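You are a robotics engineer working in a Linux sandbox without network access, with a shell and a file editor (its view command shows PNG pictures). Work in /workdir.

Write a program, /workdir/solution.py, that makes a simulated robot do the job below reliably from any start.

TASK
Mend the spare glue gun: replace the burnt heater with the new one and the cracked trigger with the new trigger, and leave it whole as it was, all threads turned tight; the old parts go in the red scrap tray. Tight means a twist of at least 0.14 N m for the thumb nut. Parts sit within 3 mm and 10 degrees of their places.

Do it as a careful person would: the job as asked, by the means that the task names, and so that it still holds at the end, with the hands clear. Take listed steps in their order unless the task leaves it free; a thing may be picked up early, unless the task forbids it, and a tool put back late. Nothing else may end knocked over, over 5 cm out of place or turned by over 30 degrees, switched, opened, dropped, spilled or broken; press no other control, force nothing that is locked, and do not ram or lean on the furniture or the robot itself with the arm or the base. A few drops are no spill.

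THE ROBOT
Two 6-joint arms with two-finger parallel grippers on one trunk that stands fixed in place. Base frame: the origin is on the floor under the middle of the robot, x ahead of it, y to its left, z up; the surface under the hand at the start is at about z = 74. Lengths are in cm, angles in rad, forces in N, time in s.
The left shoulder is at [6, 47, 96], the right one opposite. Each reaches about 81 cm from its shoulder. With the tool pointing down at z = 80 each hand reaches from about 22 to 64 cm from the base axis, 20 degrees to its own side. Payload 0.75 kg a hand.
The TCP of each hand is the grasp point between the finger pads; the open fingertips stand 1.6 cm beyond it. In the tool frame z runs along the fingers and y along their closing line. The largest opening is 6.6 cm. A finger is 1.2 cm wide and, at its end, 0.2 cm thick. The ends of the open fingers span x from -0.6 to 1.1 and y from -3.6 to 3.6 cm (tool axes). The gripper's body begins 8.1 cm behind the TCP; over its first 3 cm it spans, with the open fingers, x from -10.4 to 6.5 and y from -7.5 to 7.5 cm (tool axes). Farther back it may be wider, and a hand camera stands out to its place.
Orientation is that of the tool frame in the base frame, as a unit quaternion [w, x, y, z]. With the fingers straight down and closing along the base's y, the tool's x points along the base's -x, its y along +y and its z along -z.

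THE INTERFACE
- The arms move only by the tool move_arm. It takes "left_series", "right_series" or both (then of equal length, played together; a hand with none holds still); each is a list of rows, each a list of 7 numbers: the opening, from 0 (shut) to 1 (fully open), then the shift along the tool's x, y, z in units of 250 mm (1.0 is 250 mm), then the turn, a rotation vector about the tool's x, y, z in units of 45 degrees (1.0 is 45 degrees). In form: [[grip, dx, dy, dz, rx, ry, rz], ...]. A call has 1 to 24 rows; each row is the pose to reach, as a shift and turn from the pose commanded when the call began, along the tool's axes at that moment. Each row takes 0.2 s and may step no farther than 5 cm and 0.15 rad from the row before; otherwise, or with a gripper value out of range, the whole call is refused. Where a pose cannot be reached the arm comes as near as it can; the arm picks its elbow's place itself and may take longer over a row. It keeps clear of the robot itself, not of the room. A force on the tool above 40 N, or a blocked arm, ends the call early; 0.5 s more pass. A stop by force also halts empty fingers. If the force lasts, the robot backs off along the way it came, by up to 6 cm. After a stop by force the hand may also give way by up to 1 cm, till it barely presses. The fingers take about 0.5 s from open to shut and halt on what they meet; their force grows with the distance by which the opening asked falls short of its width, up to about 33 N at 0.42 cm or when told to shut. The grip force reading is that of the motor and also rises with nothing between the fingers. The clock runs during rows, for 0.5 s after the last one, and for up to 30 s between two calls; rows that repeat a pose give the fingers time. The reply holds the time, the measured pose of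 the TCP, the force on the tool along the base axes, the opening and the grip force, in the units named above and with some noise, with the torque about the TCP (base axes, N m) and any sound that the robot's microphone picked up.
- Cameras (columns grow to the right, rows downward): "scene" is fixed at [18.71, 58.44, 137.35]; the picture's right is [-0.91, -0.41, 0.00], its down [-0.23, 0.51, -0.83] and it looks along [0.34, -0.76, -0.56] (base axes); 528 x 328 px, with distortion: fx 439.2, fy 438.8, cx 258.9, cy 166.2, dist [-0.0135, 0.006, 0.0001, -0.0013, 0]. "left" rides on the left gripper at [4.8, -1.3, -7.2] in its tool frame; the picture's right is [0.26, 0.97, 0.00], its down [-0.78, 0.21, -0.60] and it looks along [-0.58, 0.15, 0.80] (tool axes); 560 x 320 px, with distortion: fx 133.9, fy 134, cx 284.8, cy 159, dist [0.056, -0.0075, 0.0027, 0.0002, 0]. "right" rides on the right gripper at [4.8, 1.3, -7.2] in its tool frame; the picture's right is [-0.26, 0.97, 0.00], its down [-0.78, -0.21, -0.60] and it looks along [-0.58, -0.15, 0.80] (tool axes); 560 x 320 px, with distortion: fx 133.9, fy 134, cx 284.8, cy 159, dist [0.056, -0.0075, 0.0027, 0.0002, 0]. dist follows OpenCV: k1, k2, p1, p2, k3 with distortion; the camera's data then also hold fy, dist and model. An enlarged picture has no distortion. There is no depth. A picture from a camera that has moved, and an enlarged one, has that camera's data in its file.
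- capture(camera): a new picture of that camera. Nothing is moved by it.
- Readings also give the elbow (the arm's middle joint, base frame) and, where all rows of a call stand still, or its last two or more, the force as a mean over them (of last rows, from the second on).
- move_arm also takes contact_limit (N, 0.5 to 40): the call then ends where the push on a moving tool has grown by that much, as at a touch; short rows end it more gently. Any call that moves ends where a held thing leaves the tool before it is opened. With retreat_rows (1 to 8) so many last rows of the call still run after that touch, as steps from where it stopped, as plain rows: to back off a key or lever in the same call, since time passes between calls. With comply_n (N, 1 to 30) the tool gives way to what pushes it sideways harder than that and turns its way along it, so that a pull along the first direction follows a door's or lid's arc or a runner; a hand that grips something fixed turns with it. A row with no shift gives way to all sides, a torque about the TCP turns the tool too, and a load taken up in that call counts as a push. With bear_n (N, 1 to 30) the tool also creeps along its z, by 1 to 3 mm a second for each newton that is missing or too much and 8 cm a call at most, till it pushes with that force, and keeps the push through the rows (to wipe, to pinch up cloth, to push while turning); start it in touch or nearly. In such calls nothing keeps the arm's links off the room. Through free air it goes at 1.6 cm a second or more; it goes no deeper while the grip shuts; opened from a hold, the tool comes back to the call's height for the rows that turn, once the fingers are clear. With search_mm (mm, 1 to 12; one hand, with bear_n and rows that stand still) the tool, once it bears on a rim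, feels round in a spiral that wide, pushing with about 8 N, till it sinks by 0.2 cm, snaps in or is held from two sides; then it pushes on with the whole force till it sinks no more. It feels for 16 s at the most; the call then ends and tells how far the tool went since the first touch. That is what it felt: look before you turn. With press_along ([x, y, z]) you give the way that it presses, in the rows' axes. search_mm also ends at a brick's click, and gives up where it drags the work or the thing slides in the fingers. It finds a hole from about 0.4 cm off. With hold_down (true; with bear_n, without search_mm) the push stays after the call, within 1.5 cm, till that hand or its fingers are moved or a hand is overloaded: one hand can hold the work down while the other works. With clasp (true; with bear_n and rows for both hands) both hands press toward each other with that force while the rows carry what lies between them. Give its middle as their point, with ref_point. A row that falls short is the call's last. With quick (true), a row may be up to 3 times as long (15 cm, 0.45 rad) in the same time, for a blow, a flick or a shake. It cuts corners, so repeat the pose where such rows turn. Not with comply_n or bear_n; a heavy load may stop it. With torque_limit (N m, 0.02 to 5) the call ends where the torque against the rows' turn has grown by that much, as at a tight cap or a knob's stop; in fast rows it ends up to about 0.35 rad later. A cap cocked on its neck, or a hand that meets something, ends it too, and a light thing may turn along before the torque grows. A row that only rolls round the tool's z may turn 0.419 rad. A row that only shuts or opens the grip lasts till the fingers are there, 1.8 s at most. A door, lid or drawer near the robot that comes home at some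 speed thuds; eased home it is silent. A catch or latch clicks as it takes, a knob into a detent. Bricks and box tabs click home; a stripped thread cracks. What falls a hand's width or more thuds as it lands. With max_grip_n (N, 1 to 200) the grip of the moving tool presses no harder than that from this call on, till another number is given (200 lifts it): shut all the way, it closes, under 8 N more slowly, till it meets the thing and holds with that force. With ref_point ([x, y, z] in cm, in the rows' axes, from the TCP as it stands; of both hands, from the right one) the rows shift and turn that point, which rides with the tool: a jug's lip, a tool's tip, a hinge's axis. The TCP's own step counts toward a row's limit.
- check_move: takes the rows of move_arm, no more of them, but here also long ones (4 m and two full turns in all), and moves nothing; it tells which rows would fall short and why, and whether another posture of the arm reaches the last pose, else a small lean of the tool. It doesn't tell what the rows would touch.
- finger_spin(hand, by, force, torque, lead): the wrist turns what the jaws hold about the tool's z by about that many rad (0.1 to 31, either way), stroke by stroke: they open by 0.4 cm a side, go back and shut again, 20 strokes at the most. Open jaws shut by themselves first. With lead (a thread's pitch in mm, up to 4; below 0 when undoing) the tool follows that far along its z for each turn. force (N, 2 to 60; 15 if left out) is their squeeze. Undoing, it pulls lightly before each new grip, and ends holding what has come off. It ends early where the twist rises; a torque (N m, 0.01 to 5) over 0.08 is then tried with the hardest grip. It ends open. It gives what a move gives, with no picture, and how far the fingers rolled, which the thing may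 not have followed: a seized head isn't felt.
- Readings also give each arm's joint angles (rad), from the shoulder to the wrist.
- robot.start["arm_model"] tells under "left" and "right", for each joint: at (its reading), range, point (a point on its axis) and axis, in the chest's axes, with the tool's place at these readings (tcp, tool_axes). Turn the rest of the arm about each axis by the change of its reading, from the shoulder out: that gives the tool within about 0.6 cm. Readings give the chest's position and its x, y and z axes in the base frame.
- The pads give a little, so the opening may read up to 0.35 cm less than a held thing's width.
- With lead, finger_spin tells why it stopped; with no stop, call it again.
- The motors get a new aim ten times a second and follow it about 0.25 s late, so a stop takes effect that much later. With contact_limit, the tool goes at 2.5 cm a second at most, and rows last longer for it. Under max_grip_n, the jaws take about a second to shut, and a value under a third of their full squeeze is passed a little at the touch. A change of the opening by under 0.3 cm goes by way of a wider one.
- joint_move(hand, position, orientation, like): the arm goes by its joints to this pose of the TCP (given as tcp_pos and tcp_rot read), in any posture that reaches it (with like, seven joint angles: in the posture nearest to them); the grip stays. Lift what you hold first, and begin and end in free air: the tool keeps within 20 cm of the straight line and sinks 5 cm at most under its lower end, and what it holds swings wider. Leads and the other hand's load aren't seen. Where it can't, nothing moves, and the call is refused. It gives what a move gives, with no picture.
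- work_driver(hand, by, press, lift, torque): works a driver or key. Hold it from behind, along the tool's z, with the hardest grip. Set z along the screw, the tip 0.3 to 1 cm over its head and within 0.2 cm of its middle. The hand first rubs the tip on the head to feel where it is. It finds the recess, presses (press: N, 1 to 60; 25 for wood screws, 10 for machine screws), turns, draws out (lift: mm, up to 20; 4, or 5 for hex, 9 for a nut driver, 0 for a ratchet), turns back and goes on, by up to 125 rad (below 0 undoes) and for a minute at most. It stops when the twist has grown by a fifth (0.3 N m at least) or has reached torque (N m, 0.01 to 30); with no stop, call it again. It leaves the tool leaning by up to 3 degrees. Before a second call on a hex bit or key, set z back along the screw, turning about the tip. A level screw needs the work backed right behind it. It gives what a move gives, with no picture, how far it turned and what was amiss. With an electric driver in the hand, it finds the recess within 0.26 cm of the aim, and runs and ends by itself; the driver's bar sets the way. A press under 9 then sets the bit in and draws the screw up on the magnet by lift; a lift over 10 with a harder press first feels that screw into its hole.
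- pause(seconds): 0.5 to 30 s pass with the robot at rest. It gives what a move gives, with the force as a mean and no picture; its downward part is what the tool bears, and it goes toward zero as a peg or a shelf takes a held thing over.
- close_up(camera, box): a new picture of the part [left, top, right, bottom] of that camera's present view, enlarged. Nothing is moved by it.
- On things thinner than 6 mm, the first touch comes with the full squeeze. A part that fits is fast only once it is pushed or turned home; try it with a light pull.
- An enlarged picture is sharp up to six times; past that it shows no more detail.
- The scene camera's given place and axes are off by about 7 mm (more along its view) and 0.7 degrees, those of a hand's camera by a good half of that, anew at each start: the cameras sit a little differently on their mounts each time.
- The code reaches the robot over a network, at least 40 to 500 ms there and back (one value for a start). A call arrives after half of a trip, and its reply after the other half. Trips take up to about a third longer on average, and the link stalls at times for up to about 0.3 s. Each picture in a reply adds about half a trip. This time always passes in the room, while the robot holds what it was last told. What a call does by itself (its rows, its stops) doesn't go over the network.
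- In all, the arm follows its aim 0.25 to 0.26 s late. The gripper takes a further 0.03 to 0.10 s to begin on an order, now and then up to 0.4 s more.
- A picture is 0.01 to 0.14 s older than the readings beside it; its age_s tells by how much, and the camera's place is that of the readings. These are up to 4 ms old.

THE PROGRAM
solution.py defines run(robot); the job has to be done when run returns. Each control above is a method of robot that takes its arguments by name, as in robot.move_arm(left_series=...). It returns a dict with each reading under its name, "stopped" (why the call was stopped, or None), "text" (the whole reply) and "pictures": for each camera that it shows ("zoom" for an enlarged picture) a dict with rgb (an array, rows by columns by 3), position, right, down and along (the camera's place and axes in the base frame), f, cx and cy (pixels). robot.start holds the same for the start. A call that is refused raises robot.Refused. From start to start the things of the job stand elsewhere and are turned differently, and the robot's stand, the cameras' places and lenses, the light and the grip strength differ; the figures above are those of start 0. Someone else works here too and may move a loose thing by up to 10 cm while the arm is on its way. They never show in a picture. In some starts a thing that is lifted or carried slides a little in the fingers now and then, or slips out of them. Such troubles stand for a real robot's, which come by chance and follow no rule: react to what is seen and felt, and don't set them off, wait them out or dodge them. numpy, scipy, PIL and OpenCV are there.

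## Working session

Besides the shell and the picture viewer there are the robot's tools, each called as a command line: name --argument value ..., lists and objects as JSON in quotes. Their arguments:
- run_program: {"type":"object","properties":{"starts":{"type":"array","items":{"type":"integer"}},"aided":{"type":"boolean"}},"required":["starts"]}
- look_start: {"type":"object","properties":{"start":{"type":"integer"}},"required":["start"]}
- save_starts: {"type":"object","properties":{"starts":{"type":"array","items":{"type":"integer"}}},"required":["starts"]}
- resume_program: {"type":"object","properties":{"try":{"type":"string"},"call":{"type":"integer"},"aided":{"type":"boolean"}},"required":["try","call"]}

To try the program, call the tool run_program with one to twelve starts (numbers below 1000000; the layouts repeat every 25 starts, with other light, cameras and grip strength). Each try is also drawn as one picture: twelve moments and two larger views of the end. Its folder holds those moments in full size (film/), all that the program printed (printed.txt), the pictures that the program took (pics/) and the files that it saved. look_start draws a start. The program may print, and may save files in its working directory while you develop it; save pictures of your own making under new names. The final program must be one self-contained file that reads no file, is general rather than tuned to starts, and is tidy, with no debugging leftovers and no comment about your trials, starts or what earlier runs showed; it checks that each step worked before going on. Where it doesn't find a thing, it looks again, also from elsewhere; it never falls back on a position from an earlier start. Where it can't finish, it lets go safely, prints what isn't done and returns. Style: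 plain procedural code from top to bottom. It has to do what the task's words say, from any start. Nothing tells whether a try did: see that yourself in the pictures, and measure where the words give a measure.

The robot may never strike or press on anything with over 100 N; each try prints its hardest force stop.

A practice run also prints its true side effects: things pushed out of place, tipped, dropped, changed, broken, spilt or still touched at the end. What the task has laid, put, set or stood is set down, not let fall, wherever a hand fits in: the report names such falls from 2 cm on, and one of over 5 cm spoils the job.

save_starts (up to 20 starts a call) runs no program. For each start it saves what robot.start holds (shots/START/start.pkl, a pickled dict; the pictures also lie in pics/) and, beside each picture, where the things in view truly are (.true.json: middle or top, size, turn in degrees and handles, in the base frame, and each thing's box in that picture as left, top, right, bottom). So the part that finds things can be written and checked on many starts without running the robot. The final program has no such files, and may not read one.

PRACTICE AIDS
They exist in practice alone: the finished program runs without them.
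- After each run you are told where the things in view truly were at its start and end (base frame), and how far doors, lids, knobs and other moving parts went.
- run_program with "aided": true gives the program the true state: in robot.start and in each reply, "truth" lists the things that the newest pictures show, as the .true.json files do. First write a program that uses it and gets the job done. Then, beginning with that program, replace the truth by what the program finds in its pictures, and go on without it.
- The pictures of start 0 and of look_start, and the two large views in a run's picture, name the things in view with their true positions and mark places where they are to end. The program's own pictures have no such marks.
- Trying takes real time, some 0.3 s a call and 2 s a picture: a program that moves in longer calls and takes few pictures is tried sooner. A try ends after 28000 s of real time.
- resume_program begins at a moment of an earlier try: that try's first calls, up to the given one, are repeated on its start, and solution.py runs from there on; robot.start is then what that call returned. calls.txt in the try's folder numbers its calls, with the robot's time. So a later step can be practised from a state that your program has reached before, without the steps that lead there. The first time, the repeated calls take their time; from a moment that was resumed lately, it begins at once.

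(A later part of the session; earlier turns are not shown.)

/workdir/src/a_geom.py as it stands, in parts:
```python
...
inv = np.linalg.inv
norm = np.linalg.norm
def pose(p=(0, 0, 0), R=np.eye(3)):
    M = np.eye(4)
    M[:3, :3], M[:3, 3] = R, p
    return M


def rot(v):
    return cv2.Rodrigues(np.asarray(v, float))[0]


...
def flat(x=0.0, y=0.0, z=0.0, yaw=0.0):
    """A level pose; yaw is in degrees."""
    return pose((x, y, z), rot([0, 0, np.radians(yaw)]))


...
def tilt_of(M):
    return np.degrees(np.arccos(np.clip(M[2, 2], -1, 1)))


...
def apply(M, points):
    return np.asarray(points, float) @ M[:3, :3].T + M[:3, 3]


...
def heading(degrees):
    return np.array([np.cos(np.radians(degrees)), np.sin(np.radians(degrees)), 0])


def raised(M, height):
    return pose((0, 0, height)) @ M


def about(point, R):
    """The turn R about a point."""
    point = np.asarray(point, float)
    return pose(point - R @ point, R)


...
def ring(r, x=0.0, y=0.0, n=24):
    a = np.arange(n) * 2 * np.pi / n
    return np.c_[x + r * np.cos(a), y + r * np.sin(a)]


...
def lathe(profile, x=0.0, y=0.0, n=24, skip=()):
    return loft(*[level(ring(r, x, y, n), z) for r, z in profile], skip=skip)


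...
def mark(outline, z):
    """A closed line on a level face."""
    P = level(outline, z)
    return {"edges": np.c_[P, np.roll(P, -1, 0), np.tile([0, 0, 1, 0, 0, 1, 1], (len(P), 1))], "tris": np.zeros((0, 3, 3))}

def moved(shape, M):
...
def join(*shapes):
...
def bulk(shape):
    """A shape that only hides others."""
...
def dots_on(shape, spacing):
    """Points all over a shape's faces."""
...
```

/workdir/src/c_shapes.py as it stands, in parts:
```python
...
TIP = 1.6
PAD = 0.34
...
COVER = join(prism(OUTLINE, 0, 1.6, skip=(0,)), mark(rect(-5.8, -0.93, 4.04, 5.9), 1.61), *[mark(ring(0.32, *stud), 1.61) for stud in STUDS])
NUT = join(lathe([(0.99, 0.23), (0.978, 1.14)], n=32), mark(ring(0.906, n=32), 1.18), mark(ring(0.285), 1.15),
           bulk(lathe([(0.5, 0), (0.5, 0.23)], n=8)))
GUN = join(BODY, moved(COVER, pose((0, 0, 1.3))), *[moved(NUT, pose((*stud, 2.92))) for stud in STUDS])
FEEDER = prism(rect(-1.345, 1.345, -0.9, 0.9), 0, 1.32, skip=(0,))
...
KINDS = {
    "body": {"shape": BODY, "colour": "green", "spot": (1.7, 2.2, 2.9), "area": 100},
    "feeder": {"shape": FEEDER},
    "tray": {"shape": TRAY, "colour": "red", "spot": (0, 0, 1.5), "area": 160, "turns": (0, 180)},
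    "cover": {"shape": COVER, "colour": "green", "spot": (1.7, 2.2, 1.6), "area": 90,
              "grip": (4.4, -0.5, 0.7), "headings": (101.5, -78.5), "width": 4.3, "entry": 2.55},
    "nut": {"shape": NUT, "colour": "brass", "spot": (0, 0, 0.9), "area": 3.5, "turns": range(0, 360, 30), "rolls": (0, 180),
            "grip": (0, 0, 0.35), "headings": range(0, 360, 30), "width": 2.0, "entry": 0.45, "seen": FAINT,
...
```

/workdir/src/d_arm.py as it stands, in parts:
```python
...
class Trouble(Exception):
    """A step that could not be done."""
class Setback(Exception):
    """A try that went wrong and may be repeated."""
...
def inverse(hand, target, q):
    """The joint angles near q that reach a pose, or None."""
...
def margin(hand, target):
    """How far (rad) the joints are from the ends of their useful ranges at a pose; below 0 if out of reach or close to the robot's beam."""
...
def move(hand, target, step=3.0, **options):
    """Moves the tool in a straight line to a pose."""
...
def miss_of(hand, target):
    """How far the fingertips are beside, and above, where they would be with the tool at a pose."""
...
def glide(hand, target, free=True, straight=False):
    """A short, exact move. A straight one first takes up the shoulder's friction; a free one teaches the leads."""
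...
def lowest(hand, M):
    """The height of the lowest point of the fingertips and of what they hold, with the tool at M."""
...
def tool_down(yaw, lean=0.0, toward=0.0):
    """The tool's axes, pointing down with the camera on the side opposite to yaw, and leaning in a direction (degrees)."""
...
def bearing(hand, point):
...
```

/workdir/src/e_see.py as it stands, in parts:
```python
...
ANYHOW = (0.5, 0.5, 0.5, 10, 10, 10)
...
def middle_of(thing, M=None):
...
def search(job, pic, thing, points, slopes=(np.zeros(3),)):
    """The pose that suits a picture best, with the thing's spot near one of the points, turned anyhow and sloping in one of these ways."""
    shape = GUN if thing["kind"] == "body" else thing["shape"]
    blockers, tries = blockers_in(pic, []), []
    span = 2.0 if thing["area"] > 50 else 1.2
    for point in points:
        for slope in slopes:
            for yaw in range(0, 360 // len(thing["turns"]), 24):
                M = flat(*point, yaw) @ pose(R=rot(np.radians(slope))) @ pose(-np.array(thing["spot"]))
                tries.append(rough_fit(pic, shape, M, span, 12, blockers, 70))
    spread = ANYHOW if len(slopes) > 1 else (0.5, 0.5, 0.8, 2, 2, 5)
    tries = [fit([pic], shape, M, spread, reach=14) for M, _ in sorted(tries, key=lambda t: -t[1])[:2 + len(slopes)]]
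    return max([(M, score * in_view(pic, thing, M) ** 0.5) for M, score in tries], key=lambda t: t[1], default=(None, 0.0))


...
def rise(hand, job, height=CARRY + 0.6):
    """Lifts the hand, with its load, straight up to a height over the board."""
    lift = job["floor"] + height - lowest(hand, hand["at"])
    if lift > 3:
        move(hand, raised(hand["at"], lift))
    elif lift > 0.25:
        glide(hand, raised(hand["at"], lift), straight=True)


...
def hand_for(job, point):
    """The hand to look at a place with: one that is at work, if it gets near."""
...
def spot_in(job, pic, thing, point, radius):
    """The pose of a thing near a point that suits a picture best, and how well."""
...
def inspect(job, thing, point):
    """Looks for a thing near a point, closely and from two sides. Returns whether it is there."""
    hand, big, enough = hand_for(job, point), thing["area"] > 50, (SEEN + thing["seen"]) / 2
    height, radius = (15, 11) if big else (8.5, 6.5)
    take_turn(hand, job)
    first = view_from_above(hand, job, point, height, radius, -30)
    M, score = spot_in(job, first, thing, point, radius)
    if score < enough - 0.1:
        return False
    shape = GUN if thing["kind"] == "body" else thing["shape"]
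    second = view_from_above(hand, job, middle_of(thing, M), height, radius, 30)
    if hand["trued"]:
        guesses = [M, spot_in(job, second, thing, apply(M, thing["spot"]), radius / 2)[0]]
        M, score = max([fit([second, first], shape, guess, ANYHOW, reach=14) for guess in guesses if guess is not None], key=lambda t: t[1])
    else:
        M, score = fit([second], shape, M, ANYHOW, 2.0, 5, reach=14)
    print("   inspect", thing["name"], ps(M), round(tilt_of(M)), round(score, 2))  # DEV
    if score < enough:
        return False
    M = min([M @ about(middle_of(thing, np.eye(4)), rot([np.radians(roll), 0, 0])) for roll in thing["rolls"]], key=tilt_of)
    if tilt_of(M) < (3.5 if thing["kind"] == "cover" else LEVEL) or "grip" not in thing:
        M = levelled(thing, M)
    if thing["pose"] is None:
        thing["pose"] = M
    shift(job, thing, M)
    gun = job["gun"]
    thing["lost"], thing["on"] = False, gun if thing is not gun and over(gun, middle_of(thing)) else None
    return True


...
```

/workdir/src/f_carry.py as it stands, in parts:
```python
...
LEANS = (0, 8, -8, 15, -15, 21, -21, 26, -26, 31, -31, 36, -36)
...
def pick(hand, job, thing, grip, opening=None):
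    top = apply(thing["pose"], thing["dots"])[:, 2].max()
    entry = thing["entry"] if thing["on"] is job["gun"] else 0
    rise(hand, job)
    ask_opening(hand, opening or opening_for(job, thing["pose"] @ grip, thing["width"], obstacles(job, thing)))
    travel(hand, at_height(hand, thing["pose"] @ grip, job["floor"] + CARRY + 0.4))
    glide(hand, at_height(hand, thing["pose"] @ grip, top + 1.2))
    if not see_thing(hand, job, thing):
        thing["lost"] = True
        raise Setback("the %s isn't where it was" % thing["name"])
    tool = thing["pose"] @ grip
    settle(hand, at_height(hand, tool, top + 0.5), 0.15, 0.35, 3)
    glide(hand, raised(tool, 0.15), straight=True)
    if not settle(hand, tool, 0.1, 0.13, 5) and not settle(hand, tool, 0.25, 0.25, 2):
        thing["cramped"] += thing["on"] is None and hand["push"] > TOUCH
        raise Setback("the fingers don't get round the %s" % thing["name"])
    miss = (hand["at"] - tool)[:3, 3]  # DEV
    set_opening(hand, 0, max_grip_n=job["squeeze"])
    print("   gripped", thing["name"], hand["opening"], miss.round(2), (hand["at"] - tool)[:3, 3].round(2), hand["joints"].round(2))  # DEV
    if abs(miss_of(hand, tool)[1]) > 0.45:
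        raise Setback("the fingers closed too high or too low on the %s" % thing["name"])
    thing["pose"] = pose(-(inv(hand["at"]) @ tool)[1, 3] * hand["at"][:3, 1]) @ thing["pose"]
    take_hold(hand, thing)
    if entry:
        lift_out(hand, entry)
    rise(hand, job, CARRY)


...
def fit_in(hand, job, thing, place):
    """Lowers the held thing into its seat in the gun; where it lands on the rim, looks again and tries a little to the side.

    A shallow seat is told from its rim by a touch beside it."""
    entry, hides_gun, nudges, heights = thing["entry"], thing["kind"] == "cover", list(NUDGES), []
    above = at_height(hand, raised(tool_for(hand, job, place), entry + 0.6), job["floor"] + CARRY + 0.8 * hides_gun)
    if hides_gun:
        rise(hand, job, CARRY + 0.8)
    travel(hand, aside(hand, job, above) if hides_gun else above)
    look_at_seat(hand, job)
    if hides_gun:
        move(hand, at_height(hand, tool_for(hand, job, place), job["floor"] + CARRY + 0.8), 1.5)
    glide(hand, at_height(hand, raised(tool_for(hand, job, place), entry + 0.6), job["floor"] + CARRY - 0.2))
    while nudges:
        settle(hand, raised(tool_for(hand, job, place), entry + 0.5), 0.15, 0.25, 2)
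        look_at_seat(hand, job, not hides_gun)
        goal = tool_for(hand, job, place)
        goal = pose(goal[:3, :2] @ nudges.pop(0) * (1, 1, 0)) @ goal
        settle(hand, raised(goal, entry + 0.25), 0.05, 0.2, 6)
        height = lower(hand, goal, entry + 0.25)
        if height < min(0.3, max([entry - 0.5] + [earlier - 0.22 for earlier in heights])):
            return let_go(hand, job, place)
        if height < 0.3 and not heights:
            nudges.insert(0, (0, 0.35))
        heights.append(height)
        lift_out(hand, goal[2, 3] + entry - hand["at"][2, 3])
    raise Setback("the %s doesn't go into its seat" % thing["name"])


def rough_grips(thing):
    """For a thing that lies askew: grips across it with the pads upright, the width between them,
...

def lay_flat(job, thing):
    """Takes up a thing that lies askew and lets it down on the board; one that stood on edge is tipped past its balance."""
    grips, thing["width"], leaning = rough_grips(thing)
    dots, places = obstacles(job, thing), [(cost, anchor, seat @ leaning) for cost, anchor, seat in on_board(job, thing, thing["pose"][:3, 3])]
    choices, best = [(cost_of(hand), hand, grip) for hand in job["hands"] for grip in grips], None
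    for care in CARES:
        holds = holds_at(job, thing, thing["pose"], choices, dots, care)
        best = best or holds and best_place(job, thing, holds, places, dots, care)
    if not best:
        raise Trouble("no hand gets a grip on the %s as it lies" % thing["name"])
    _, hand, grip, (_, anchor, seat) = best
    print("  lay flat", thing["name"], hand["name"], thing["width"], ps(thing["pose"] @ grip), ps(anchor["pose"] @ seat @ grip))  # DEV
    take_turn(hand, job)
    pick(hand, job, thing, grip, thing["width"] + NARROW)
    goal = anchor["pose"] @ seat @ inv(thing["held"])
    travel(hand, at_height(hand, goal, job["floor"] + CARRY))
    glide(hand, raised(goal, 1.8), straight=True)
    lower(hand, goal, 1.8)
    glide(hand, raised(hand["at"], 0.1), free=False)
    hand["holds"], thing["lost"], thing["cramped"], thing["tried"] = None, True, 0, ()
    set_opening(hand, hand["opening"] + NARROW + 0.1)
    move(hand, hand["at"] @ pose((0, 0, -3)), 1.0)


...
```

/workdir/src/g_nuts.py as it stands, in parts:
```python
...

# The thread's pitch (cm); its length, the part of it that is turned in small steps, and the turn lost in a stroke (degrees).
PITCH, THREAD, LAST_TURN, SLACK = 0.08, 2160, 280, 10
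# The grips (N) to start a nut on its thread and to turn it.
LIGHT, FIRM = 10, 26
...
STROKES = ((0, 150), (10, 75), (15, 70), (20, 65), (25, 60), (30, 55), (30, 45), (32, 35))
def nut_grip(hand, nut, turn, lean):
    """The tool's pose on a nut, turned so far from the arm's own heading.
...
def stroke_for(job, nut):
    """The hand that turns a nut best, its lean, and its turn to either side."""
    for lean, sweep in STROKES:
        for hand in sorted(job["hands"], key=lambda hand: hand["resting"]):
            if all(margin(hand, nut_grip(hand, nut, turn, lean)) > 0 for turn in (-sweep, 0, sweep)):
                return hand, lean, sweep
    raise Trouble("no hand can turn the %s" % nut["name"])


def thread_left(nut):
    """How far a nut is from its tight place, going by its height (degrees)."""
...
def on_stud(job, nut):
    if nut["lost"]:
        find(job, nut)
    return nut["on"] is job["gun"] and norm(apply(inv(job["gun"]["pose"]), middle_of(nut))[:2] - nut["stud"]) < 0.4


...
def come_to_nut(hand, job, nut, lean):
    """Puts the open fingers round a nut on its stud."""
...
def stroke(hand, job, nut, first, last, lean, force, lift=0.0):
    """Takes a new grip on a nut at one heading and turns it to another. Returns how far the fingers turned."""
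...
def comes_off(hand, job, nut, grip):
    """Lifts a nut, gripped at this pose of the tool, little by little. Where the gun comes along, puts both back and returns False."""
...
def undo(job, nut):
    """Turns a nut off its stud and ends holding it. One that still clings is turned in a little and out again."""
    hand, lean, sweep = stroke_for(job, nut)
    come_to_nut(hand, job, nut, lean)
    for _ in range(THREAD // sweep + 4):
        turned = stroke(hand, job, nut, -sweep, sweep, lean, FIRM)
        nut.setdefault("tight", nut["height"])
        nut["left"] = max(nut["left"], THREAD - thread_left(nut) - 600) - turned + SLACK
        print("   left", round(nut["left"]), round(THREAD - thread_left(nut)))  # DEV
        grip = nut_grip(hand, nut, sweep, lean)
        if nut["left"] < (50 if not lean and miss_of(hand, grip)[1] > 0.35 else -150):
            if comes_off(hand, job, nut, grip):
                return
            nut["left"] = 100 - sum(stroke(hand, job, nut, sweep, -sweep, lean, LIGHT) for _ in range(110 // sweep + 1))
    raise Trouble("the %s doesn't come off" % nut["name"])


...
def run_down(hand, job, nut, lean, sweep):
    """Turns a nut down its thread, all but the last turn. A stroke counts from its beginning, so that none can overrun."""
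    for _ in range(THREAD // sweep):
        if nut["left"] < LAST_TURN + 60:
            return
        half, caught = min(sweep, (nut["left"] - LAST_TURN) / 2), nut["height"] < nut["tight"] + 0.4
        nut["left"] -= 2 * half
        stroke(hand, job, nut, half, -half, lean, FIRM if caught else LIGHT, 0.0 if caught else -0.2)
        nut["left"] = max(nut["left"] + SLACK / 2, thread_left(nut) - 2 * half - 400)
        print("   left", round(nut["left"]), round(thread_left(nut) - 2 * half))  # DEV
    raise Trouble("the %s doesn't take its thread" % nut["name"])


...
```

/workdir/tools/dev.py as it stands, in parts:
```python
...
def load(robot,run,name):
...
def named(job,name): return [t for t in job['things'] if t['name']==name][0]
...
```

```bash
cd /workdir; python3 - <<'E'
def sub(p,*pairs):
    s=open(p).read()
    for a,b in pairs:
        assert s.count(a)==1,(p,a,s.count(a))
        s=s.replace(a,b)
    open(p,'w').write(s)
sub('src/c_shapes.py',
('''NUT = join(lathe([(0.99, 0.23), (0.978, 1.14)], n=32), mark(ring(0.906, n=32), 1.18), mark(ring(0.285), 1.15),
           bulk(lathe([(0.5, 0), (0.5, 0.23)], n=8)))''',
'''NUT = join(lathe([(0.99, 0.23), (0.978, 1.14)], n=32), mark(ring(0.906, n=32), 1.18), mark(ring(0.285), 1.15),
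           bulk(lathe([(0.58, 0.01), (0.58, 0.23)], n=12)), *[moved(mark(ring(r), 0), pose(R=rot([np.pi, 0, 0]))) for r in (0.27, 0.6)])
NUT_OVER = about((0, 0, 0.69), rot([np.pi, 0, 0]))'''),
('''"turns": range(0, 360, 30), "rolls": (0, 180),''','''"turns": range(0, 360, 30),'''))
sub('src/e_see.py',
('''for yaw in range(0, 360 // len(thing["turns"]), 24):''','''for yaw in range(0, 360 if slope.any() else 360 // len(thing["turns"]), 24):'''),
('''    if hand["trued"]:
        guesses = [M, spot_in(job, second, thing, apply(M, thing["spot"]), radius / 2)[0]]
        M, score = max([fit([second, first], shape, guess, ANYHOW, reach=14) for guess in guesses if guess is not None], key=lambda t: t[1])
''','''    if hand["trued"]:
        guesses = [guess for guess in (M, spot_in(job, second, thing, apply(M, thing["spot"]), radius / 2)[0]) if guess is not None]
        guesses += [guess @ NUT_OVER for guess in guesses if thing["kind"] == "nut"]
        M, score = max([fit([second, first], shape, guess, ANYHOW, reach=14) for guess in guesses], key=lambda t: t[1])
'''),
('''    """Lifts the hand, with its load, straight up to a height over the board."""
    lift = job["floor"] + height - lowest(hand, hand["at"])
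    if lift > 3:
        move(hand, raised(hand["at"], lift))
    elif lift > 0.25:
        glide(hand, raised(hand["at"], lift), straight=True)
''','''    """Lifts the hand, with its load, straight up to a height over the board; a stretched arm draws it in a little."""
    lift = job["floor"] + height - lowest(hand, hand["at"])
    target = raised(hand["at"], max(lift, 0))
    for _ in range(5):
        if inverse(hand, target, hand["joints"]) is None:
            target = pose(-0.4 * heading(bearing(hand, target[:3, 3]))) @ target
    if lift > 3:
        move(hand, target)
    elif lift > 0.25:
        glide(hand, target, straight=True)
'''))
sub('src/f_carry.py',
('''def lay_flat(job, thing):
    """Takes up a thing that lies askew and lets it down on the board; one that stood on edge is tipped past its balance."""
    grips, thing["width"], leaning = rough_grips(thing)
''','''def rim_grips(job, nut):
    """The same for a nut, gripped across its rim: the tool swings it from upside down onto its rim, or from there past its balance."""
    middle, tilt, centre = middle_of(nut), tilt_of(nut["pose"]), pose(-middle_of(nut, np.eye(4)))
    way, swing = np.degrees(np.arctan2(*nut["pose"][1::-1, 2])), min(tilt, 55)
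    if tilt > 150:
        way, tilt, swing = bearing(hand_for(job, middle), middle) + 180 + 50 * nut["cramped"], 180, 80
    lying, leaning = [pose(R=rot([0, np.radians(angle), 0])) @ centre for angle in (tilt, tilt - swing)]
    nut["pose"], bottom = flat(*middle, way) @ lying, apply(lying, nut["dots"])[:, 2].min()
    grips = [inv(lying) @ pose((0, 0, max(bottom + 0.15 + 0.45 * abs(np.sin(np.radians(lean))), -0.4)), tool_down(yaw, lean, 0)) @ pose((-PAD, 0, -TIP))
             for yaw in (0, 180) for lean in LEANS + (-40, -44)]
    return grips, KINDS["nut"]["width"], raised(leaning, -apply(leaning, nut["dots"])[:, 2].min())


def lay_flat(job, thing):
    """Takes up a thing that lies askew and lets it down on the board; one that stood on edge is tipped past its balance."""
    grips, thing["width"], leaning = rim_grips(job, thing) if thing["kind"] == "nut" else rough_grips(thing)
'''),
('''        raise Trouble("no hand gets a grip on the %s as it lies" % thing["name"])
''','''        thing["cramped"] += 1
        raise Setback("no hand gets a grip on the %s as it lies" % thing["name"])
'''))
sub('src/g_nuts.py',
('''# The thread's pitch (cm); its length, the part of it that is turned in small steps, and the turn lost in a stroke (degrees).
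PITCH, THREAD, LAST_TURN, SLACK = 0.08, 2160, 280, 10''','''# The thread's pitch (cm); its length, the part of it that is turned in small steps, and the turn lost in a stroke down it (degrees).
PITCH, THREAD, LAST_TURN, SLACK = 0.08, 2160, 280, 5'''),
('''nut["left"] + SLACK / 2,''','''nut["left"] + SLACK,'''),
('''    """The hand that turns a nut best, its lean, and its turn to either side."""
    for lean, sweep in STROKES:
        for hand in sorted(job["hands"], key=lambda hand: hand["resting"]):
            if all(margin(hand, nut_grip(hand, nut, turn, lean)) > 0 for turn in (-sweep, 0, sweep)):
                return hand, lean, sweep
''','''    """The hand that turns a nut best, its lean, and its turn to either side. A leaning stroke keeps well short of the arm's full stretch."""
    for room in (0.055, 0.0):
        for lean, sweep in STROKES:
            for hand in sorted(job["hands"], key=lambda hand: hand["resting"]):
                if all(margin(hand, nut_grip(hand, nut, turn, lean)) > room * (lean > 0) for turn in (-sweep, 0, sweep)):
                    return hand, lean, sweep
'''),
('''    return nut["on"] is job["gun"] and norm(apply(inv(job["gun"]["pose"]), middle_of(nut))[:2] - nut["stud"]) < 0.4
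''','''    beside = norm(apply(inv(job["gun"]["pose"]), middle_of(nut))[:2] - nut["stud"])
    return nut["on"] is job["gun"] and beside < 0.4 and tilt_of(nut["pose"]) < 45
'''),
('''    """Turns a nut off its stud and ends holding it. One that still clings is turned in a little and out again."""
    hand, lean, sweep = stroke_for(job, nut)
    come_to_nut(hand, job, nut, lean)
    for _ in range(THREAD // sweep + 4):
''','''    """Turns a nut off its stud and ends holding it. Once it may be free, a light pull comes before each new grip.

    One that goes on clinging is turned in a little and out again."""
    hand, lean, sweep = stroke_for(job, nut)
    come_to_nut(hand, job, nut, lean)
    for _ in range(THREAD // sweep + 4):
'''),
('''THREAD - thread_left(nut) - 600) - turned + SLACK''','''THREAD - thread_left(nut) - 350) - turned'''),
('''        if nut["left"] < (50 if not lean and miss_of(hand, grip)[1] > 0.35 else -150):
            if comes_off(hand, job, nut, grip):
                return
            nut["left"] = 100 - sum(stroke(hand, job, nut, sweep, -sweep, lean, LIGHT) for _ in range(110 // sweep + 1))
''','''        if nut["left"] < (20 if miss_of(hand, grip)[1] > 0.35 else -30) and comes_off(hand, job, nut, grip):
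            return
        if nut["left"] < -400:
            nut["left"] = -sum(stroke(hand, job, nut, sweep, -sweep, lean, LIGHT) for _ in range(110 // sweep + 1))
'''))
E
grep -n "def tilt_of" -A4 src/a_geom.py; grep -n "def flat" -A4 src/a_geom.py; sed -n 183,204p runs/045_start245/printed.txt | cut -c1-230; sed -n 232,275p runs/045_start247/printed.txt | cut -c1-230
```

```text
36:def tilt_of(M):
37-    return np.degrees(np.arccos(np.clip(M[2, 2], -1, 1)))
38-
39-
40-def wrap(degrees):
27:def flat(x=0.0, y=0.0, z=0.0, yaw=0.0):
28-    """A level pose; yaw is in degrees."""
29-    return pose((x, y, z), rot([0, 0, np.radians(yaw)]))
30-
31-
   next: put in new heater 
  lay flat new heater right 2.699612191629788 [ 58.89 -28.45  76.09] rv[ -60.3 -154.5   -7.9] [ 51.99 -28.13  77.21] rv[ 122.9 -123.1    8.9]
   see askew [ 58.05 -28.16  74.76] rv[ 25.9  29.5 135.3] 0.58
   [311] move_arm clock: 609.2 | right hand out of reach, approached as far as the arm can: row 1 (row 1: joint 2 at its end (1 is at the shoulder); short by 1.1 cm and 0.0 rad)  
Again: the fingers don't get round the new heater
  lay flat new heater right 2.7370965232609508 [ 59.   -28.39  76.32] rv[ -63.6 -160.4   -4.4] [ 51.99 -28.37  77.37] rv[-125.9  126.1    2.7]
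   see askew [ 58.   -28.49  74.68] rv[ 22.7  25.7 132.6] 0.45
   gripped new heater 1.89 [-0.02 -0.01  0.02] [0.14 0.01 0.28] [0.29 0.98 0.97 0.13 1.19 1.05]
Again: the fingers didn't close on the new heater
  lay flat new heater right 2.6913309401899235 [ 58.82 -28.54  76.2 ] rv[ 70.8 165.5   0. ] [ 51.99 -28.55  77.21] rv[-122.7  122.9    9.3]
   see askew [ 58.36 -28.04  74.62] rv[ 20.1  15.4 129.3] 0.37
   gripped new heater 1.96 [-0.08  0.04 -0.08] [-0.07  0.    0.03] [0.32 0.9  1.15 0.07 0.97 1.18]
Again: the fingers didn't close on the new heater
  lay flat new heater right 2.5480095466728474 [ 58.96 -28.35  76.44] rv[ 76.9 162.8   0. ] [ 51.99 -28.6   77.41] rv[-122.3  122.5   10. ]
   see askew [ 58.62 -27.83  74.48] rv[  7.9   3.2 123.7] 0.46
   gripped new heater 1.91 [-0.06 -0.01 -0.03] [-0.09 -0.03 -0.06] [ 0.35  0.83  1.31 -0.05  0.77  1.39]
Again: the fingers didn't close on the new heater
  plan new heater right [ 58.29 -27.07  77.1 ] rv[142.4 -73.6  29.8] [47.76  3.44 75.57] rv[  0.    0.  -90.1] True False 663.9
   see new heater [27.74 15.7  -0.85] rv[  -3.8   -8.5 -147.1] 0.59 level [ 0.03 -0.03 -0.3 ] 0.63 loose [-0.06 -0.18 -0.34] rv[-4.5  3.4 -1.1] 0.92
   gripped new heater 1.94 [0.09 0.02 0.02] [ 0.04 -0.01  0.03] [ 0.52  1.01  0.96 -0.49  1.26 -1.46]
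   load [-0.14  0.01 -0.01] rv[ 0.1 -0.2 -0.5] 0.59 loose [-0.17 -0.07  0.41] rv[-1.4  3.5  0.4] 0.85
   gun [42.68 -0.62 75.27] rv[  0.   0. -90.] 0.82
   lower [-0.04  0.03  0.01] ([-0.05, 0.05, 0.33], 1.0) ([0.09, -0.03, 0.15], 1.9) ([0.12, -0.03, 0.11], 5.9)
   load [-0. -0. -0.] rv[-0.   0.1  0.2] 0.75 loose [0.   0.01 0.04] rv[-0.1 -2.4  0.1] 0.78
   gun [45.48 -1.75 75.31] rv[ -0.1  -0.1 -90.8] 0.74
   lower [-0.05  0.22 -0.11] ([0.05, 0.21, 0.08], 2.6) ([0.12, 0.12, 0.11], 0.6) ([0.2, 0.03, 0.06], 7.8)
   load [-0. -0. -0.] rv[-0.  0.  0.] 0.72 loose [0.01 0.01 0.04] rv[-0.1 -3.   0.3] 0.78
   gun [45.44 -1.89 75.24] rv[ -0.1  -0.  -91.2] 0.76
   lower [ 0.11 -0.    0.  ] ([0.09, 0.03, 0.53], 1.4) ([0.07, 0.02, 0.12], 4.9) ([0.14, -0.05, 0.11], 6.5)
   load [-0. -0. -0.] rv[-0.   0.1  0.1] 0.73 loose [0.01 0.01 0.03] rv[-0.1 -2.8  0.2] 0.76
   gun [45.49 -1.81 75.26] rv[ -0.   -0.1 -91.4] 0.75
   lower [ 0.02 -0.09  0.1 ] ([-0.03, 0.0, 0.42], 1.8) ([0.06, -0.01, 0.13], 0.9) ([0.11, -0.07, 0.07], 8.6)
   load [-0. -0. -0.] rv[0.  0.1 0.1] 0.66 loose [0.01 0.01 0.04] rv[-0.1 -3.2  0.4] 0.72
   gun [45.5  -1.88 75.28] rv[ -0.1  -0.1 -91.2] 0.76
   lower [ 0.01  0.03 -0.09] ([-0.04, 0.03, 0.43], 2.2) ([0.02, -0.07, 0.07], 1.8) ([0.07, -0.14, 0.05], 6.7)
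   load [ 0. -0. -0.] rv[-0.   0.1 -0.1] 0.66 loose [0.01 0.04 0.07] rv[-0.3 -3.5 -0.7] 0.7
   gun [45.51 -1.88 75.28] rv[ -0.1  -0.  -91.3] 0.75
   lower [-0.02 -0.01  0.1 ] ([-0.09, 0.11, 0.12], 1.0) ([0.05, 0.01, 0.09], 3.6) ([0.17, -0.03, 0.07], 6.3)
   load [ 0. -0. -0.] rv[0.  0.1 0. ] 0.7 loose [0.01 0.   0.02] rv[ 0.1 -3.   0.6] 0.76
   gun [45.48 -1.88 75.28] rv[ -0.   -0.1 -91.3] 0.76
   lower [-0.01  0.02 -0.12] ([-0.05, 0.02, 0.46], 1.7) ([-0.04, 0.01, 0.08], 3.4) ([0.01, -0.1, 0.05], 5.6)
   load [-0.  0. -0.] rv[-0.   0.1  0.1] 0.74 loose [ 0.02 -0.    0.02] rv[-0.1 -3.7  0.4] 0.77
   gun [45.46 -1.8  75.25] rv[ -0.1  -0.  -91.2] 0.75
   lower [ 0.05 -0.03  0.25] ([0.02, -0.02, 0.62], 1.8) ([-0.04, 0.07, 0.11], 1.0) ([0.06, -0.06, 0.11], 4.0) ([0.08, -0.08, 0.07], 9.3)
   load [-0. -0. -0.] rv[ 0.   0.  -0.3] 0.75 loose [0.01 0.01 0.01] rv[-0.  -3.1  0.8] 0.78
   gun [45.51 -1.89 75.26] rv[ -0.   -0.1 -91.2] 0.76
   lower [-0.03 -0.02  0.16] ([0.03, -0.01, 0.48], 1.5) ([0.05, -0.03, 0.23], 1.8) ([0.12, -0.16, 0.07], 3.4) ([0.15, -0.2, 0.06], 7.6)
Again: the link doesn't go into its seat
  plan link left [48.41 -4.65 79.63] rv[159.1 -58.9  31.2] [49.14 -5.12 77.08] rv[ -0.1  -0.  -40.9] True False 1029.9
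   load [-0.    0.01 -0.  ] rv[-0.   0.1 -0.2] 0.77 loose [ 0.02 -0.01 -0.01] rv[-0.2 -2.6  0.5] 0.8
   gun [45.46 -1.86 75.31] rv[ -0.   -0.  -91.3] 0.78
   load [ 0.    0.01 -0.  ] rv[ 0.   0.1 -0. ] 0.71 loose [0.01 0.   0.03] rv[ 0.  -2.8  0.4] 0.76
   gun [45.49 -1.87 75.31] rv[ -0.1  -0.1 -91.3] 0.75
   lower [-0.03  0.03  0.05] ([0.08, -0.07, 0.59], 1.6) ([0.05, 0.0, 0.04], 2.8) ([0.14, -0.08, 0.03], 2.1) ([0.18, -0.12, -0.03], 13.2)
   gun [45.48 -1.86 75.34] rv[ -0.   -0.  -91.2] 0.79
   see link [3.22 3.74 1.82] rv[ 0.   0.  49.1] 0.77 level [-0.   -0.   -0.03] 0.78 loose [-0.02  0.   -0.06] rv[ 0.7  2.6 -0.4] 0.8
## checkpoint 03 at call 582, t=1048.5
   next: put back cover 
  plan cover right [34.22  3.17 77.51] rv[169.   61.6   0.2] [45.48 -1.86 76.64] rv[ -0.   -0.  -91.2] True False 1048.5
   see cover [ -9.1  -12.85  -0.  ] rv[ 0.4 -0.  29.9] 0.83 level [0.   0.   0.01] 0.84 loose [0.   0.   0.01] rv[ 0.1 -0.  -0. ] 0.84
   gripped cover 4.23 [-0.04 -0.02  0.09] [-0.22 -0.16 -0.47] [ 1.06  1.02  0.87 -0.    1.24 -2.78]
Again: the fingers closed too high or too low on the cover
  plan cover right [34.22  3.19 77.64] rv[169.   61.8   0.7] [45.48 -1.86 76.64] rv[ -0.   -0.  -91.2] True False 1081.1
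   see cover [ -9.25 -12.97  -0.02] rv[ 0.5  0.  29.1] 0.83 level [-0.  0. -0.] 0.84 loose [-0.    0.   -0.01] rv[ 0.1  0.  -0. ] 0.84
   gripped cover 4.26 [0.01 0.09 0.13] [-0.07 -0.1  -0.  ] [ 1.06  1.03  0.84 -0.01  1.27 -2.76]
   load [-0.19  0.03 -0.01] rv[-0.1  0.1 -0.7] 0.87 loose [ 0.02 -0.2   0.02] rv[0.  0.  0.7] 0.87
```

```bash
cd /workdir; cat > /tmp/sub.py <<'E'
def sub(p,*pairs):
    s=open(p).read()
    for a,b in pairs:
        assert s.count(a)==1,(p,a,s.count(a))
        s=s.replace(a,b)
    open(p,'w').write(s)
E
python3 - <<'E'
exec(open('/tmp/sub.py').read())
sub('src/f_carry.py',
('''        if height < min(0.3, max([entry - 0.5] + [earlier - 0.22 for earlier in heights])):
''','''        as_deep_as_ever = len(heights) > 4 and height < min(0.2, min(heights) + 0.05)
        if as_deep_as_ever or height < min(0.3, max([entry - 0.5] + [earlier - 0.22 for earlier in heights])):
'''),
('''    thing["pose"] = pose(-(inv(hand["at"]) @ tool)[1, 3] * hand["at"][:3, 1]) @ thing["pose"]
''','''    thing["pose"] = pose(-(inv(hand["at"]) @ tool)[1, 3] * hand["at"][:3, 1]) @ thing["pose"]
    if tilt_of(thing["pose"]) > ASKEW:
        thing["width"] = min(thing["width"], max(hand["opening"], KINDS[thing["kind"]]["width"]))
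'''))
E
cat > tools/t_flip.py <<'E'
__name__='t'; exec(open('/workdir/tools/vp.py').read())
class R:
    start=None; Refused=Exception
job=load(R(),'045_start249','11'); nut=named(job,'upper nut'); nut['rolls']=(0,); nut['dots']=dots_on(NUT,.35)
class Got(Exception): pass
def take_turn(h,j): raise Got()
rng=np.random.default_rng(0)
for x,y in ((45,-12.5),(50,-14),(32,-12),(34,10),(53,-20),(50,12),(28,-5),(49.9,-5.4)):
    for tilt in (180,90,90):
        nut['cramped']=0; z=78.1 if x==49.9 else 75.15; yaw=rng.uniform(0,360)
        for k in range(5):
            M=flat(x,y,0,yaw)@pose(R=rot([0,np.radians(tilt),0]))@pose((0,0,-.59)); nut['pose']=raised(M,z-apply(M,nut['dots'])[:,2].min()); t=time.time()
            try: lay_flat(job,nut)
            except Got: print('  ^',x,y,tilt,round(yaw),'try',k,round(time.time()-t,1)); break
            except Setback as e: print('none',x,y,tilt,round(yaw),round(time.time()-t,1))
            if tilt<150: break
E
timeout 550 python3 tools/t_flip.py
```

```text
none 45 -12.5 180 229 0.7
  lay flat upper nut right 2.0 [ 45.02 -13.26  77.03] rv[-105.6  102.9   38.5] [ 36.38 -18.67  77.27] rv[  -0.1 -140.    -0. ]
  ^ 45 -12.5 180 229 try 1 0.8
  lay flat upper nut right 2.0 [ 44.97 -12.26  77.35] rv[107.9 122.3 -20. ] [ 44.36 -12.68  76.98] rv[172.1  -0.1  52.6]
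  ^ 45 -12.5 90 97 try 0 2.2
  lay flat upper nut right 2.0 [ 45.7  -12.31  77.19] rv[  21.2 -163.7    2.8] [ 45.22 -13.13  77.28] rv[-104.   104.2   37.9]
  ^ 45 -12.5 90 15 try 0 2.2
none 50 -14 180 6 0.6
  lay flat upper nut right 2.0 [ 49.92 -15.29  76.6 ] rv[-107.2 -101.6  -39. ] [ 49.21 -15.34  77.7 ] rv[-104.   104.2   37.9]
  ^ 50 -14 180 6 try 1 0.7
  lay flat upper nut right 2.0 [ 50.38 -14.91  77.02] rv[ -87.  -130.9  -20.1] [ 49.06 -14.69  77.4 ] rv[  0.1 151.   -0. ]
  ^ 50 -14 90 293 try 0 2.3
  lay flat upper nut right 2.0 [ 50.21 -14.13  77.35] rv[-165.2   46.5   30.6] [ 49.21 -15.54  76.97] rv[-108.  -107.8  -33. ]
  ^ 50 -14 90 329 try 0 0.5
none 32 -12 180 218 0.1
  lay flat upper nut right 2.0 [ 32.26 -13.08  76.73] rv[ -95.1 -120.5  -26.4] [ 30.81 -15.97  77.56] rv[ 67.3 116.4 -30.7]
  ^ 32 -12 180 218 try 1 1.6
  lay flat upper nut right 2.0 [ 31.95 -12.38  77.32] rv[-104.8  119.2   24.2] [ 30.84 -16.02  77.08] rv[139.9 -80.9  36.2]
  ^ 32 -12 90 263 try 0 2.2
none 32 -12 90 196 0.2
  lay flat upper nut left 2.0 [33.43  8.85 76.6 ] rv[-129.   -80.4  -47. ] [32.68  9.01 77.7 ] rv[-36.4 136.   13.2]
  ^ 34 10 180 337 try 0 2.2
  lay flat upper nut right 2.0 [34.21  9.53 77.28] rv[-133.1   86.9   36.9] [33.24 10.69 77.16] rv[-114.1 -114.   -24.2]
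  ^ 34 10 90 294 try 0 2.2
  lay flat upper nut left 2.0 [34.99 10.02 77.02] rv[   1.3 -154.     0.3] [33.11  9.25 77.4 ] rv[-39.2 146.6  10.1]
  ^ 34 10 90 1 try 0 2.9
none 53 -20 180 309 0.1
none 53 -20 180 309 0.2
none 53 -20 180 309 0.2
none 53 -20 180 309 0.1
none 53 -20 180 309 0.1
none 53 -20 90 12 0.1
none 53 -20 90 263 0.2
none 50 12 180 63 0.6
  lay flat upper nut left 2.0 [48.73 11.74 76.6 ] rv[-164.7  -16.6  -60. ] [48.68 12.99 77.69] rv[-36.4 136.   13.2]
  ^ 50 12 180 63 try 1 0.8
  lay flat upper nut left 2.0 [50.36 11.59 77.27] rv[ -71.9 -156.9   -5. ] [48.71 13.   77.17] rv[-34.6 129.3  15. ]
  ^ 50 12 90 311 try 0 0.5
  lay flat upper nut left 2.0 [49.04 11.74 77.02] rv[-170.7  -22.4  -39.4] [51.11 13.23 77.39] rv[-39.2 146.6  10.1]
  ^ 50 12 90 195 try 0 5.4
none 28 -5 180 108 1.2
  lay flat upper nut right 2.0 [28.46 -6.13 76.66] rv[ -82.3 -122.9  -26.7] [29.59 -5.29 77.64] rv[-129.4   74.9   52.3]
  ^ 28 -5 180 108 try 1 0.8
  lay flat upper nut right 2.0 [27.94 -4.97 77.37] rv[ 39.8 160.5  -5.2] [29.71 -5.5  76.85] rv[ -71.7 -124.   -26. ]
  ^ 28 -5 90 152 try 0 0.5
  lay flat upper nut right 2.0 [28.98 -4.82 77.02] rv[  13.7 -153.5    3.2] [27.38 -4.66 77.41] rv[-174.3    0.1   45.1]
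  ^ 28 -5 90 10 try 0 2.0
  lay flat upper nut right 2.0 [49.41 -5.86 80.01] rv[-53.9 135.2  17.5] [ 34.61 -15.62  77.17] rv[129.4 -74.8  52.3]
  ^ 49.9 -5.4 180 45 try 0 0.5
  lay flat upper nut right 2.0 [49.43 -6.27 79.97] rv[-140.7  -83.6  -32.5] [ 55.06 -10.7   77.4 ] rv[  0.1 151.   -0. ]
  ^ 49.9 -5.4 90 241 try 0 4.6
  lay flat upper nut right 2.0 [49.3  -6.19 79.97] rv[-147.7  -73.6  -34.1] [ 55.06 -10.7   77.4 ] rv[  0.1 151.   -0. ]
  ^ 49.9 -5.4 90 233 try 0 4.4
```

```bash
cd /workdir && ls && wc -l src/*.py && cat solution.py | head -5 && cat tools/dev.py
```

```text
__pycache__
pics
runs
shots
sol_v1.py
sol_v2.py
solution.py
src
src_bak_0840
src_bak_1250
start0
tools
view
  174 src/a_geom.py
  191 src/b_fit.py
   70 src/c_shapes.py
  385 src/d_arm.py
  296 src/e_see.py
  480 src/f_carry.py
  206 src/g_nuts.py
  122 src/h_job.py
 1924 total
exec(open('/workdir/tools/dev.py').read())
run=full
"""development harness: loads the sources, counts calls, logs pictures"""
import sys,pickle,glob,json,time,os
sys.path.insert(0,'/workdir/tools')
exec(open('/workdir/tools/ba.py').read())
for _f in sorted(glob.glob('/workdir/src/[c-y]_*.py')): exec(compile(open(_f).read(),_f,'exec'))
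PICS=[]
_placed=placed
def placed(hand,pic):
    pic=_placed(hand,pic); pic['hand']=hand['name']; pic['opening']=hand['opening']; pic['n']=getattr(hand['robot'],'n',0); PICS.append(dict(pic)); return pic
def dump(state=None):
    pickle.dump([{k:v for k,v in p.items() if k not in('tones','hues') and not isinstance(k,tuple)} for p in PICS],open('pics.pkl','wb'))
    if state is not None: pickle.dump(strip(state),open('state.pkl','wb'))
def strip(s):
    if isinstance(s,dict): return {k:strip(v) for k,v in s.items() if k not in('robot','tones')}
    if isinstance(s,(list,tuple)): return type(s)(strip(v) for v in s)
    return s
def brief(r):
    return ' | '.join(l for l in r['text'].split('\n') if not l.startswith(('left_','right_','chest')) and 'joints allow' not in l)
def ps(M): return f"{M[:3,3].round(2)} rv{np.degrees(rotvec(M)).round(1)}"
def lastrun(k=-1): return sorted(glob.glob('/workdir/runs/*'),key=lambda d:int(os.path.basename(d).split('_')[0]))[k]
def show(pic,items,scale=1,**kw):
    V=inv(pic['pose']); return draw(pic,[(s,V@M) for s,M in items],scale,[pic['fingers']],**kw)
class Proxy:
    def __init__(s,robot,base=0,loud=False): s._r=robot; s.n=base; s.start=robot.start; s.Refused=robot.Refused; s.loud=loud; s.clock=0; s.last=None
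    def __getattr__(s,k):
        f=getattr(s._r,k)
        def g(**kw):
            s.n+=1
            t=time.time(); c=s.clock; r=f(**kw); s.clock=r.get('clock',s.clock); s.last=r
            open('times.txt','a').write(f'{s.n} {k} sim {s.clock-c:.1f} real {time.time()-t:.1f} at {time.time()%10000:.0f} open {r.get("right_opening")}\n')
            if 'clock' in r:
                b=brief(r)
                b=' | '.join(x for x in b.split(' | ') if 'stops so far' not in x)
                if '|' in b or r['stopped']: print(f'   [{s.n}]',k,b,'STOP:' if r['stopped'] else '',r['stopped'] or '')
            return r
        return g
def ckpt(robot,name,state):
    pickle.dump(strip(state),open(f'ck_{name}.pkl','wb')); print(f'## checkpoint {name} at call {robot.n}, t={robot.clock}')
def restore(robot,run,name):
    st=pickle.load(open(glob.glob(f'/workdir/runs/{run}*/ck_{name}.pkl')[0],'rb'))
    for h in st['H'].values(): h.update(robot=robot,drift=np.zeros(6),push=0,way=np.zeros(6),resting=False,holds=None)
    return st
def job_clock(job): return getattr(job['hands'][0]['robot'],'clock',0)
def dv(job,thing): return ps(inv(job['gun']['pose'])@thing['pose'])
def truth_of(robot,names=None):
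    T=[t for t in robot.last.get('truth',[]) if 'centre' in t]
    return ' '.join(f"{t['name'][-9:]}{t['centre']}/{t['yaw']:.0f}"+(f"/t{t['tilt']}" if t['tilt'] else '') for t in T if (names is None or any(n in t['name'] for n in names)) and 'board' not in t['name'] and 'leaflet' not in t['name'])
def save(robot,name,job):
    hs=job['hands']; rb=hs[0]['robot']; ov=job['overviews']; job['overviews']={}
    for h in hs: h['robot']=None
    pickle.dump(job,open(f'ck_{name}.pkl','wb'))
    for h in hs: h['robot']=rb
    job['overviews']=ov
    print(f'## checkpoint {name} at call {robot.n}, t={robot.clock}')
def load(robot,run,name):
    job=pickle.load(open(glob.glob(f'/workdir/runs/{run}*/ck_{name}.pkl')[0],'rb'))
    for h in job['hands']: h['robot']=robot; h.setdefault('drift',np.zeros(6)); h.setdefault('push',0)
    for t in job['things']: t.update(KINDS[t['kind']],**({'colour':t['colour']} if 'colour' in t else {}))
    for t in job['things']:
        t.setdefault('seen',SEEN); t.setdefault('cramped',0); t.setdefault('tried',())
        if t['kind']=='nut': t.setdefault('height',NUT_TIGHT if t['left']==THREAD else NUT_FREE)
    return job
def named(job,name): return [t for t in job['things'] if t['name']==name][0]
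LOG=[]
_note=note
def note(hand,reply):
    if 'aim' not in hand: return _note(hand,reply)
    before=hand['joints']-hand['offsets']; aim=hand['aim']
    try: return _note(hand,reply)
    finally:
        q=hand['joints']-hand['offsets']; qa=inverse(hand,hand['base']@aim,q); n=hand['name']
        LOG.append(dict(n=getattr(hand['robot'],'n',0),hand=n,before=before,q=q,aim=qa,way=np.array(hand['way']),drift=hand['drift'].copy(),holds=hand['holds'] and hand['holds']['name'],who=sys._getframe(1).f_code.co_name,
          force=reply[n+'_contact_force'],moment=reply[n+'_moment'],at=hand['at'],opening=hand['opening'],grip=reply[n+'_gripper_force'],clock=reply['clock']))
_dump=dump
def dump(state=None):
    _dump(state); pickle.dump(LOG,open('log.pkl','wb'))

def dev_step(job,steps):
    rb=job['hands'][0]['robot']; k=len(steps)
    job['steps']=[(v,f.__name__,*t) for v,f,*t in steps]
    save(rb,f'{k:02d}',job); del job['steps']
    print('   next:',steps[0][0] if steps else '',steps[0][2]['name'] if steps else '',truth_of(rb))
_run=run
def full(robot):
    robot=Proxy(robot,0)
    try: _run(robot)
    finally: dump()
def resume(robot,run,name,call,count=99):
    robot=Proxy(robot,call); job=load(robot,run,name)
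    steps=[(v,globals()[f],*t) for v,f,*t in job.pop('steps')]
    for h in job['hands']:
        note(h,robot.start)
        if not h['resting']: glide(h,raised(h['at'],0.3))
    try:
        while steps and count:
            repeat(steps[0][1],job,*steps[0][2:]); steps.pop(0); dev_step(job,steps); count-=1
    except (Trouble,Setback) as e: print('TROUBLE',e)
    finally: dump()
def test_flat(robot):
    robot=Proxy(robot,0)
    try:
        job=new_job(robot); repeat(find,job,job['gun']); steps=steps_for(job)
        for k in range(3): repeat(steps[0][1],job,*steps[0][2:]); steps.pop(0); dev_step(job,steps)
        for t in job['things']:
            if t['name'].startswith('new') and tilt_of(t['pose'])>ASKEW:
                lay_flat(job,t); find(job,t); print('after',ps(t['pose']),tilt_of(t['pose']))
                if tilt_of(t['pose'])>ASKEW: lay_flat(job,t); find(job,t); print('after',ps(t['pose']),tilt_of(t['pose']))
    except (Trouble,Setback) as e: print('TROUBLE',e)
    finally: dump()
```

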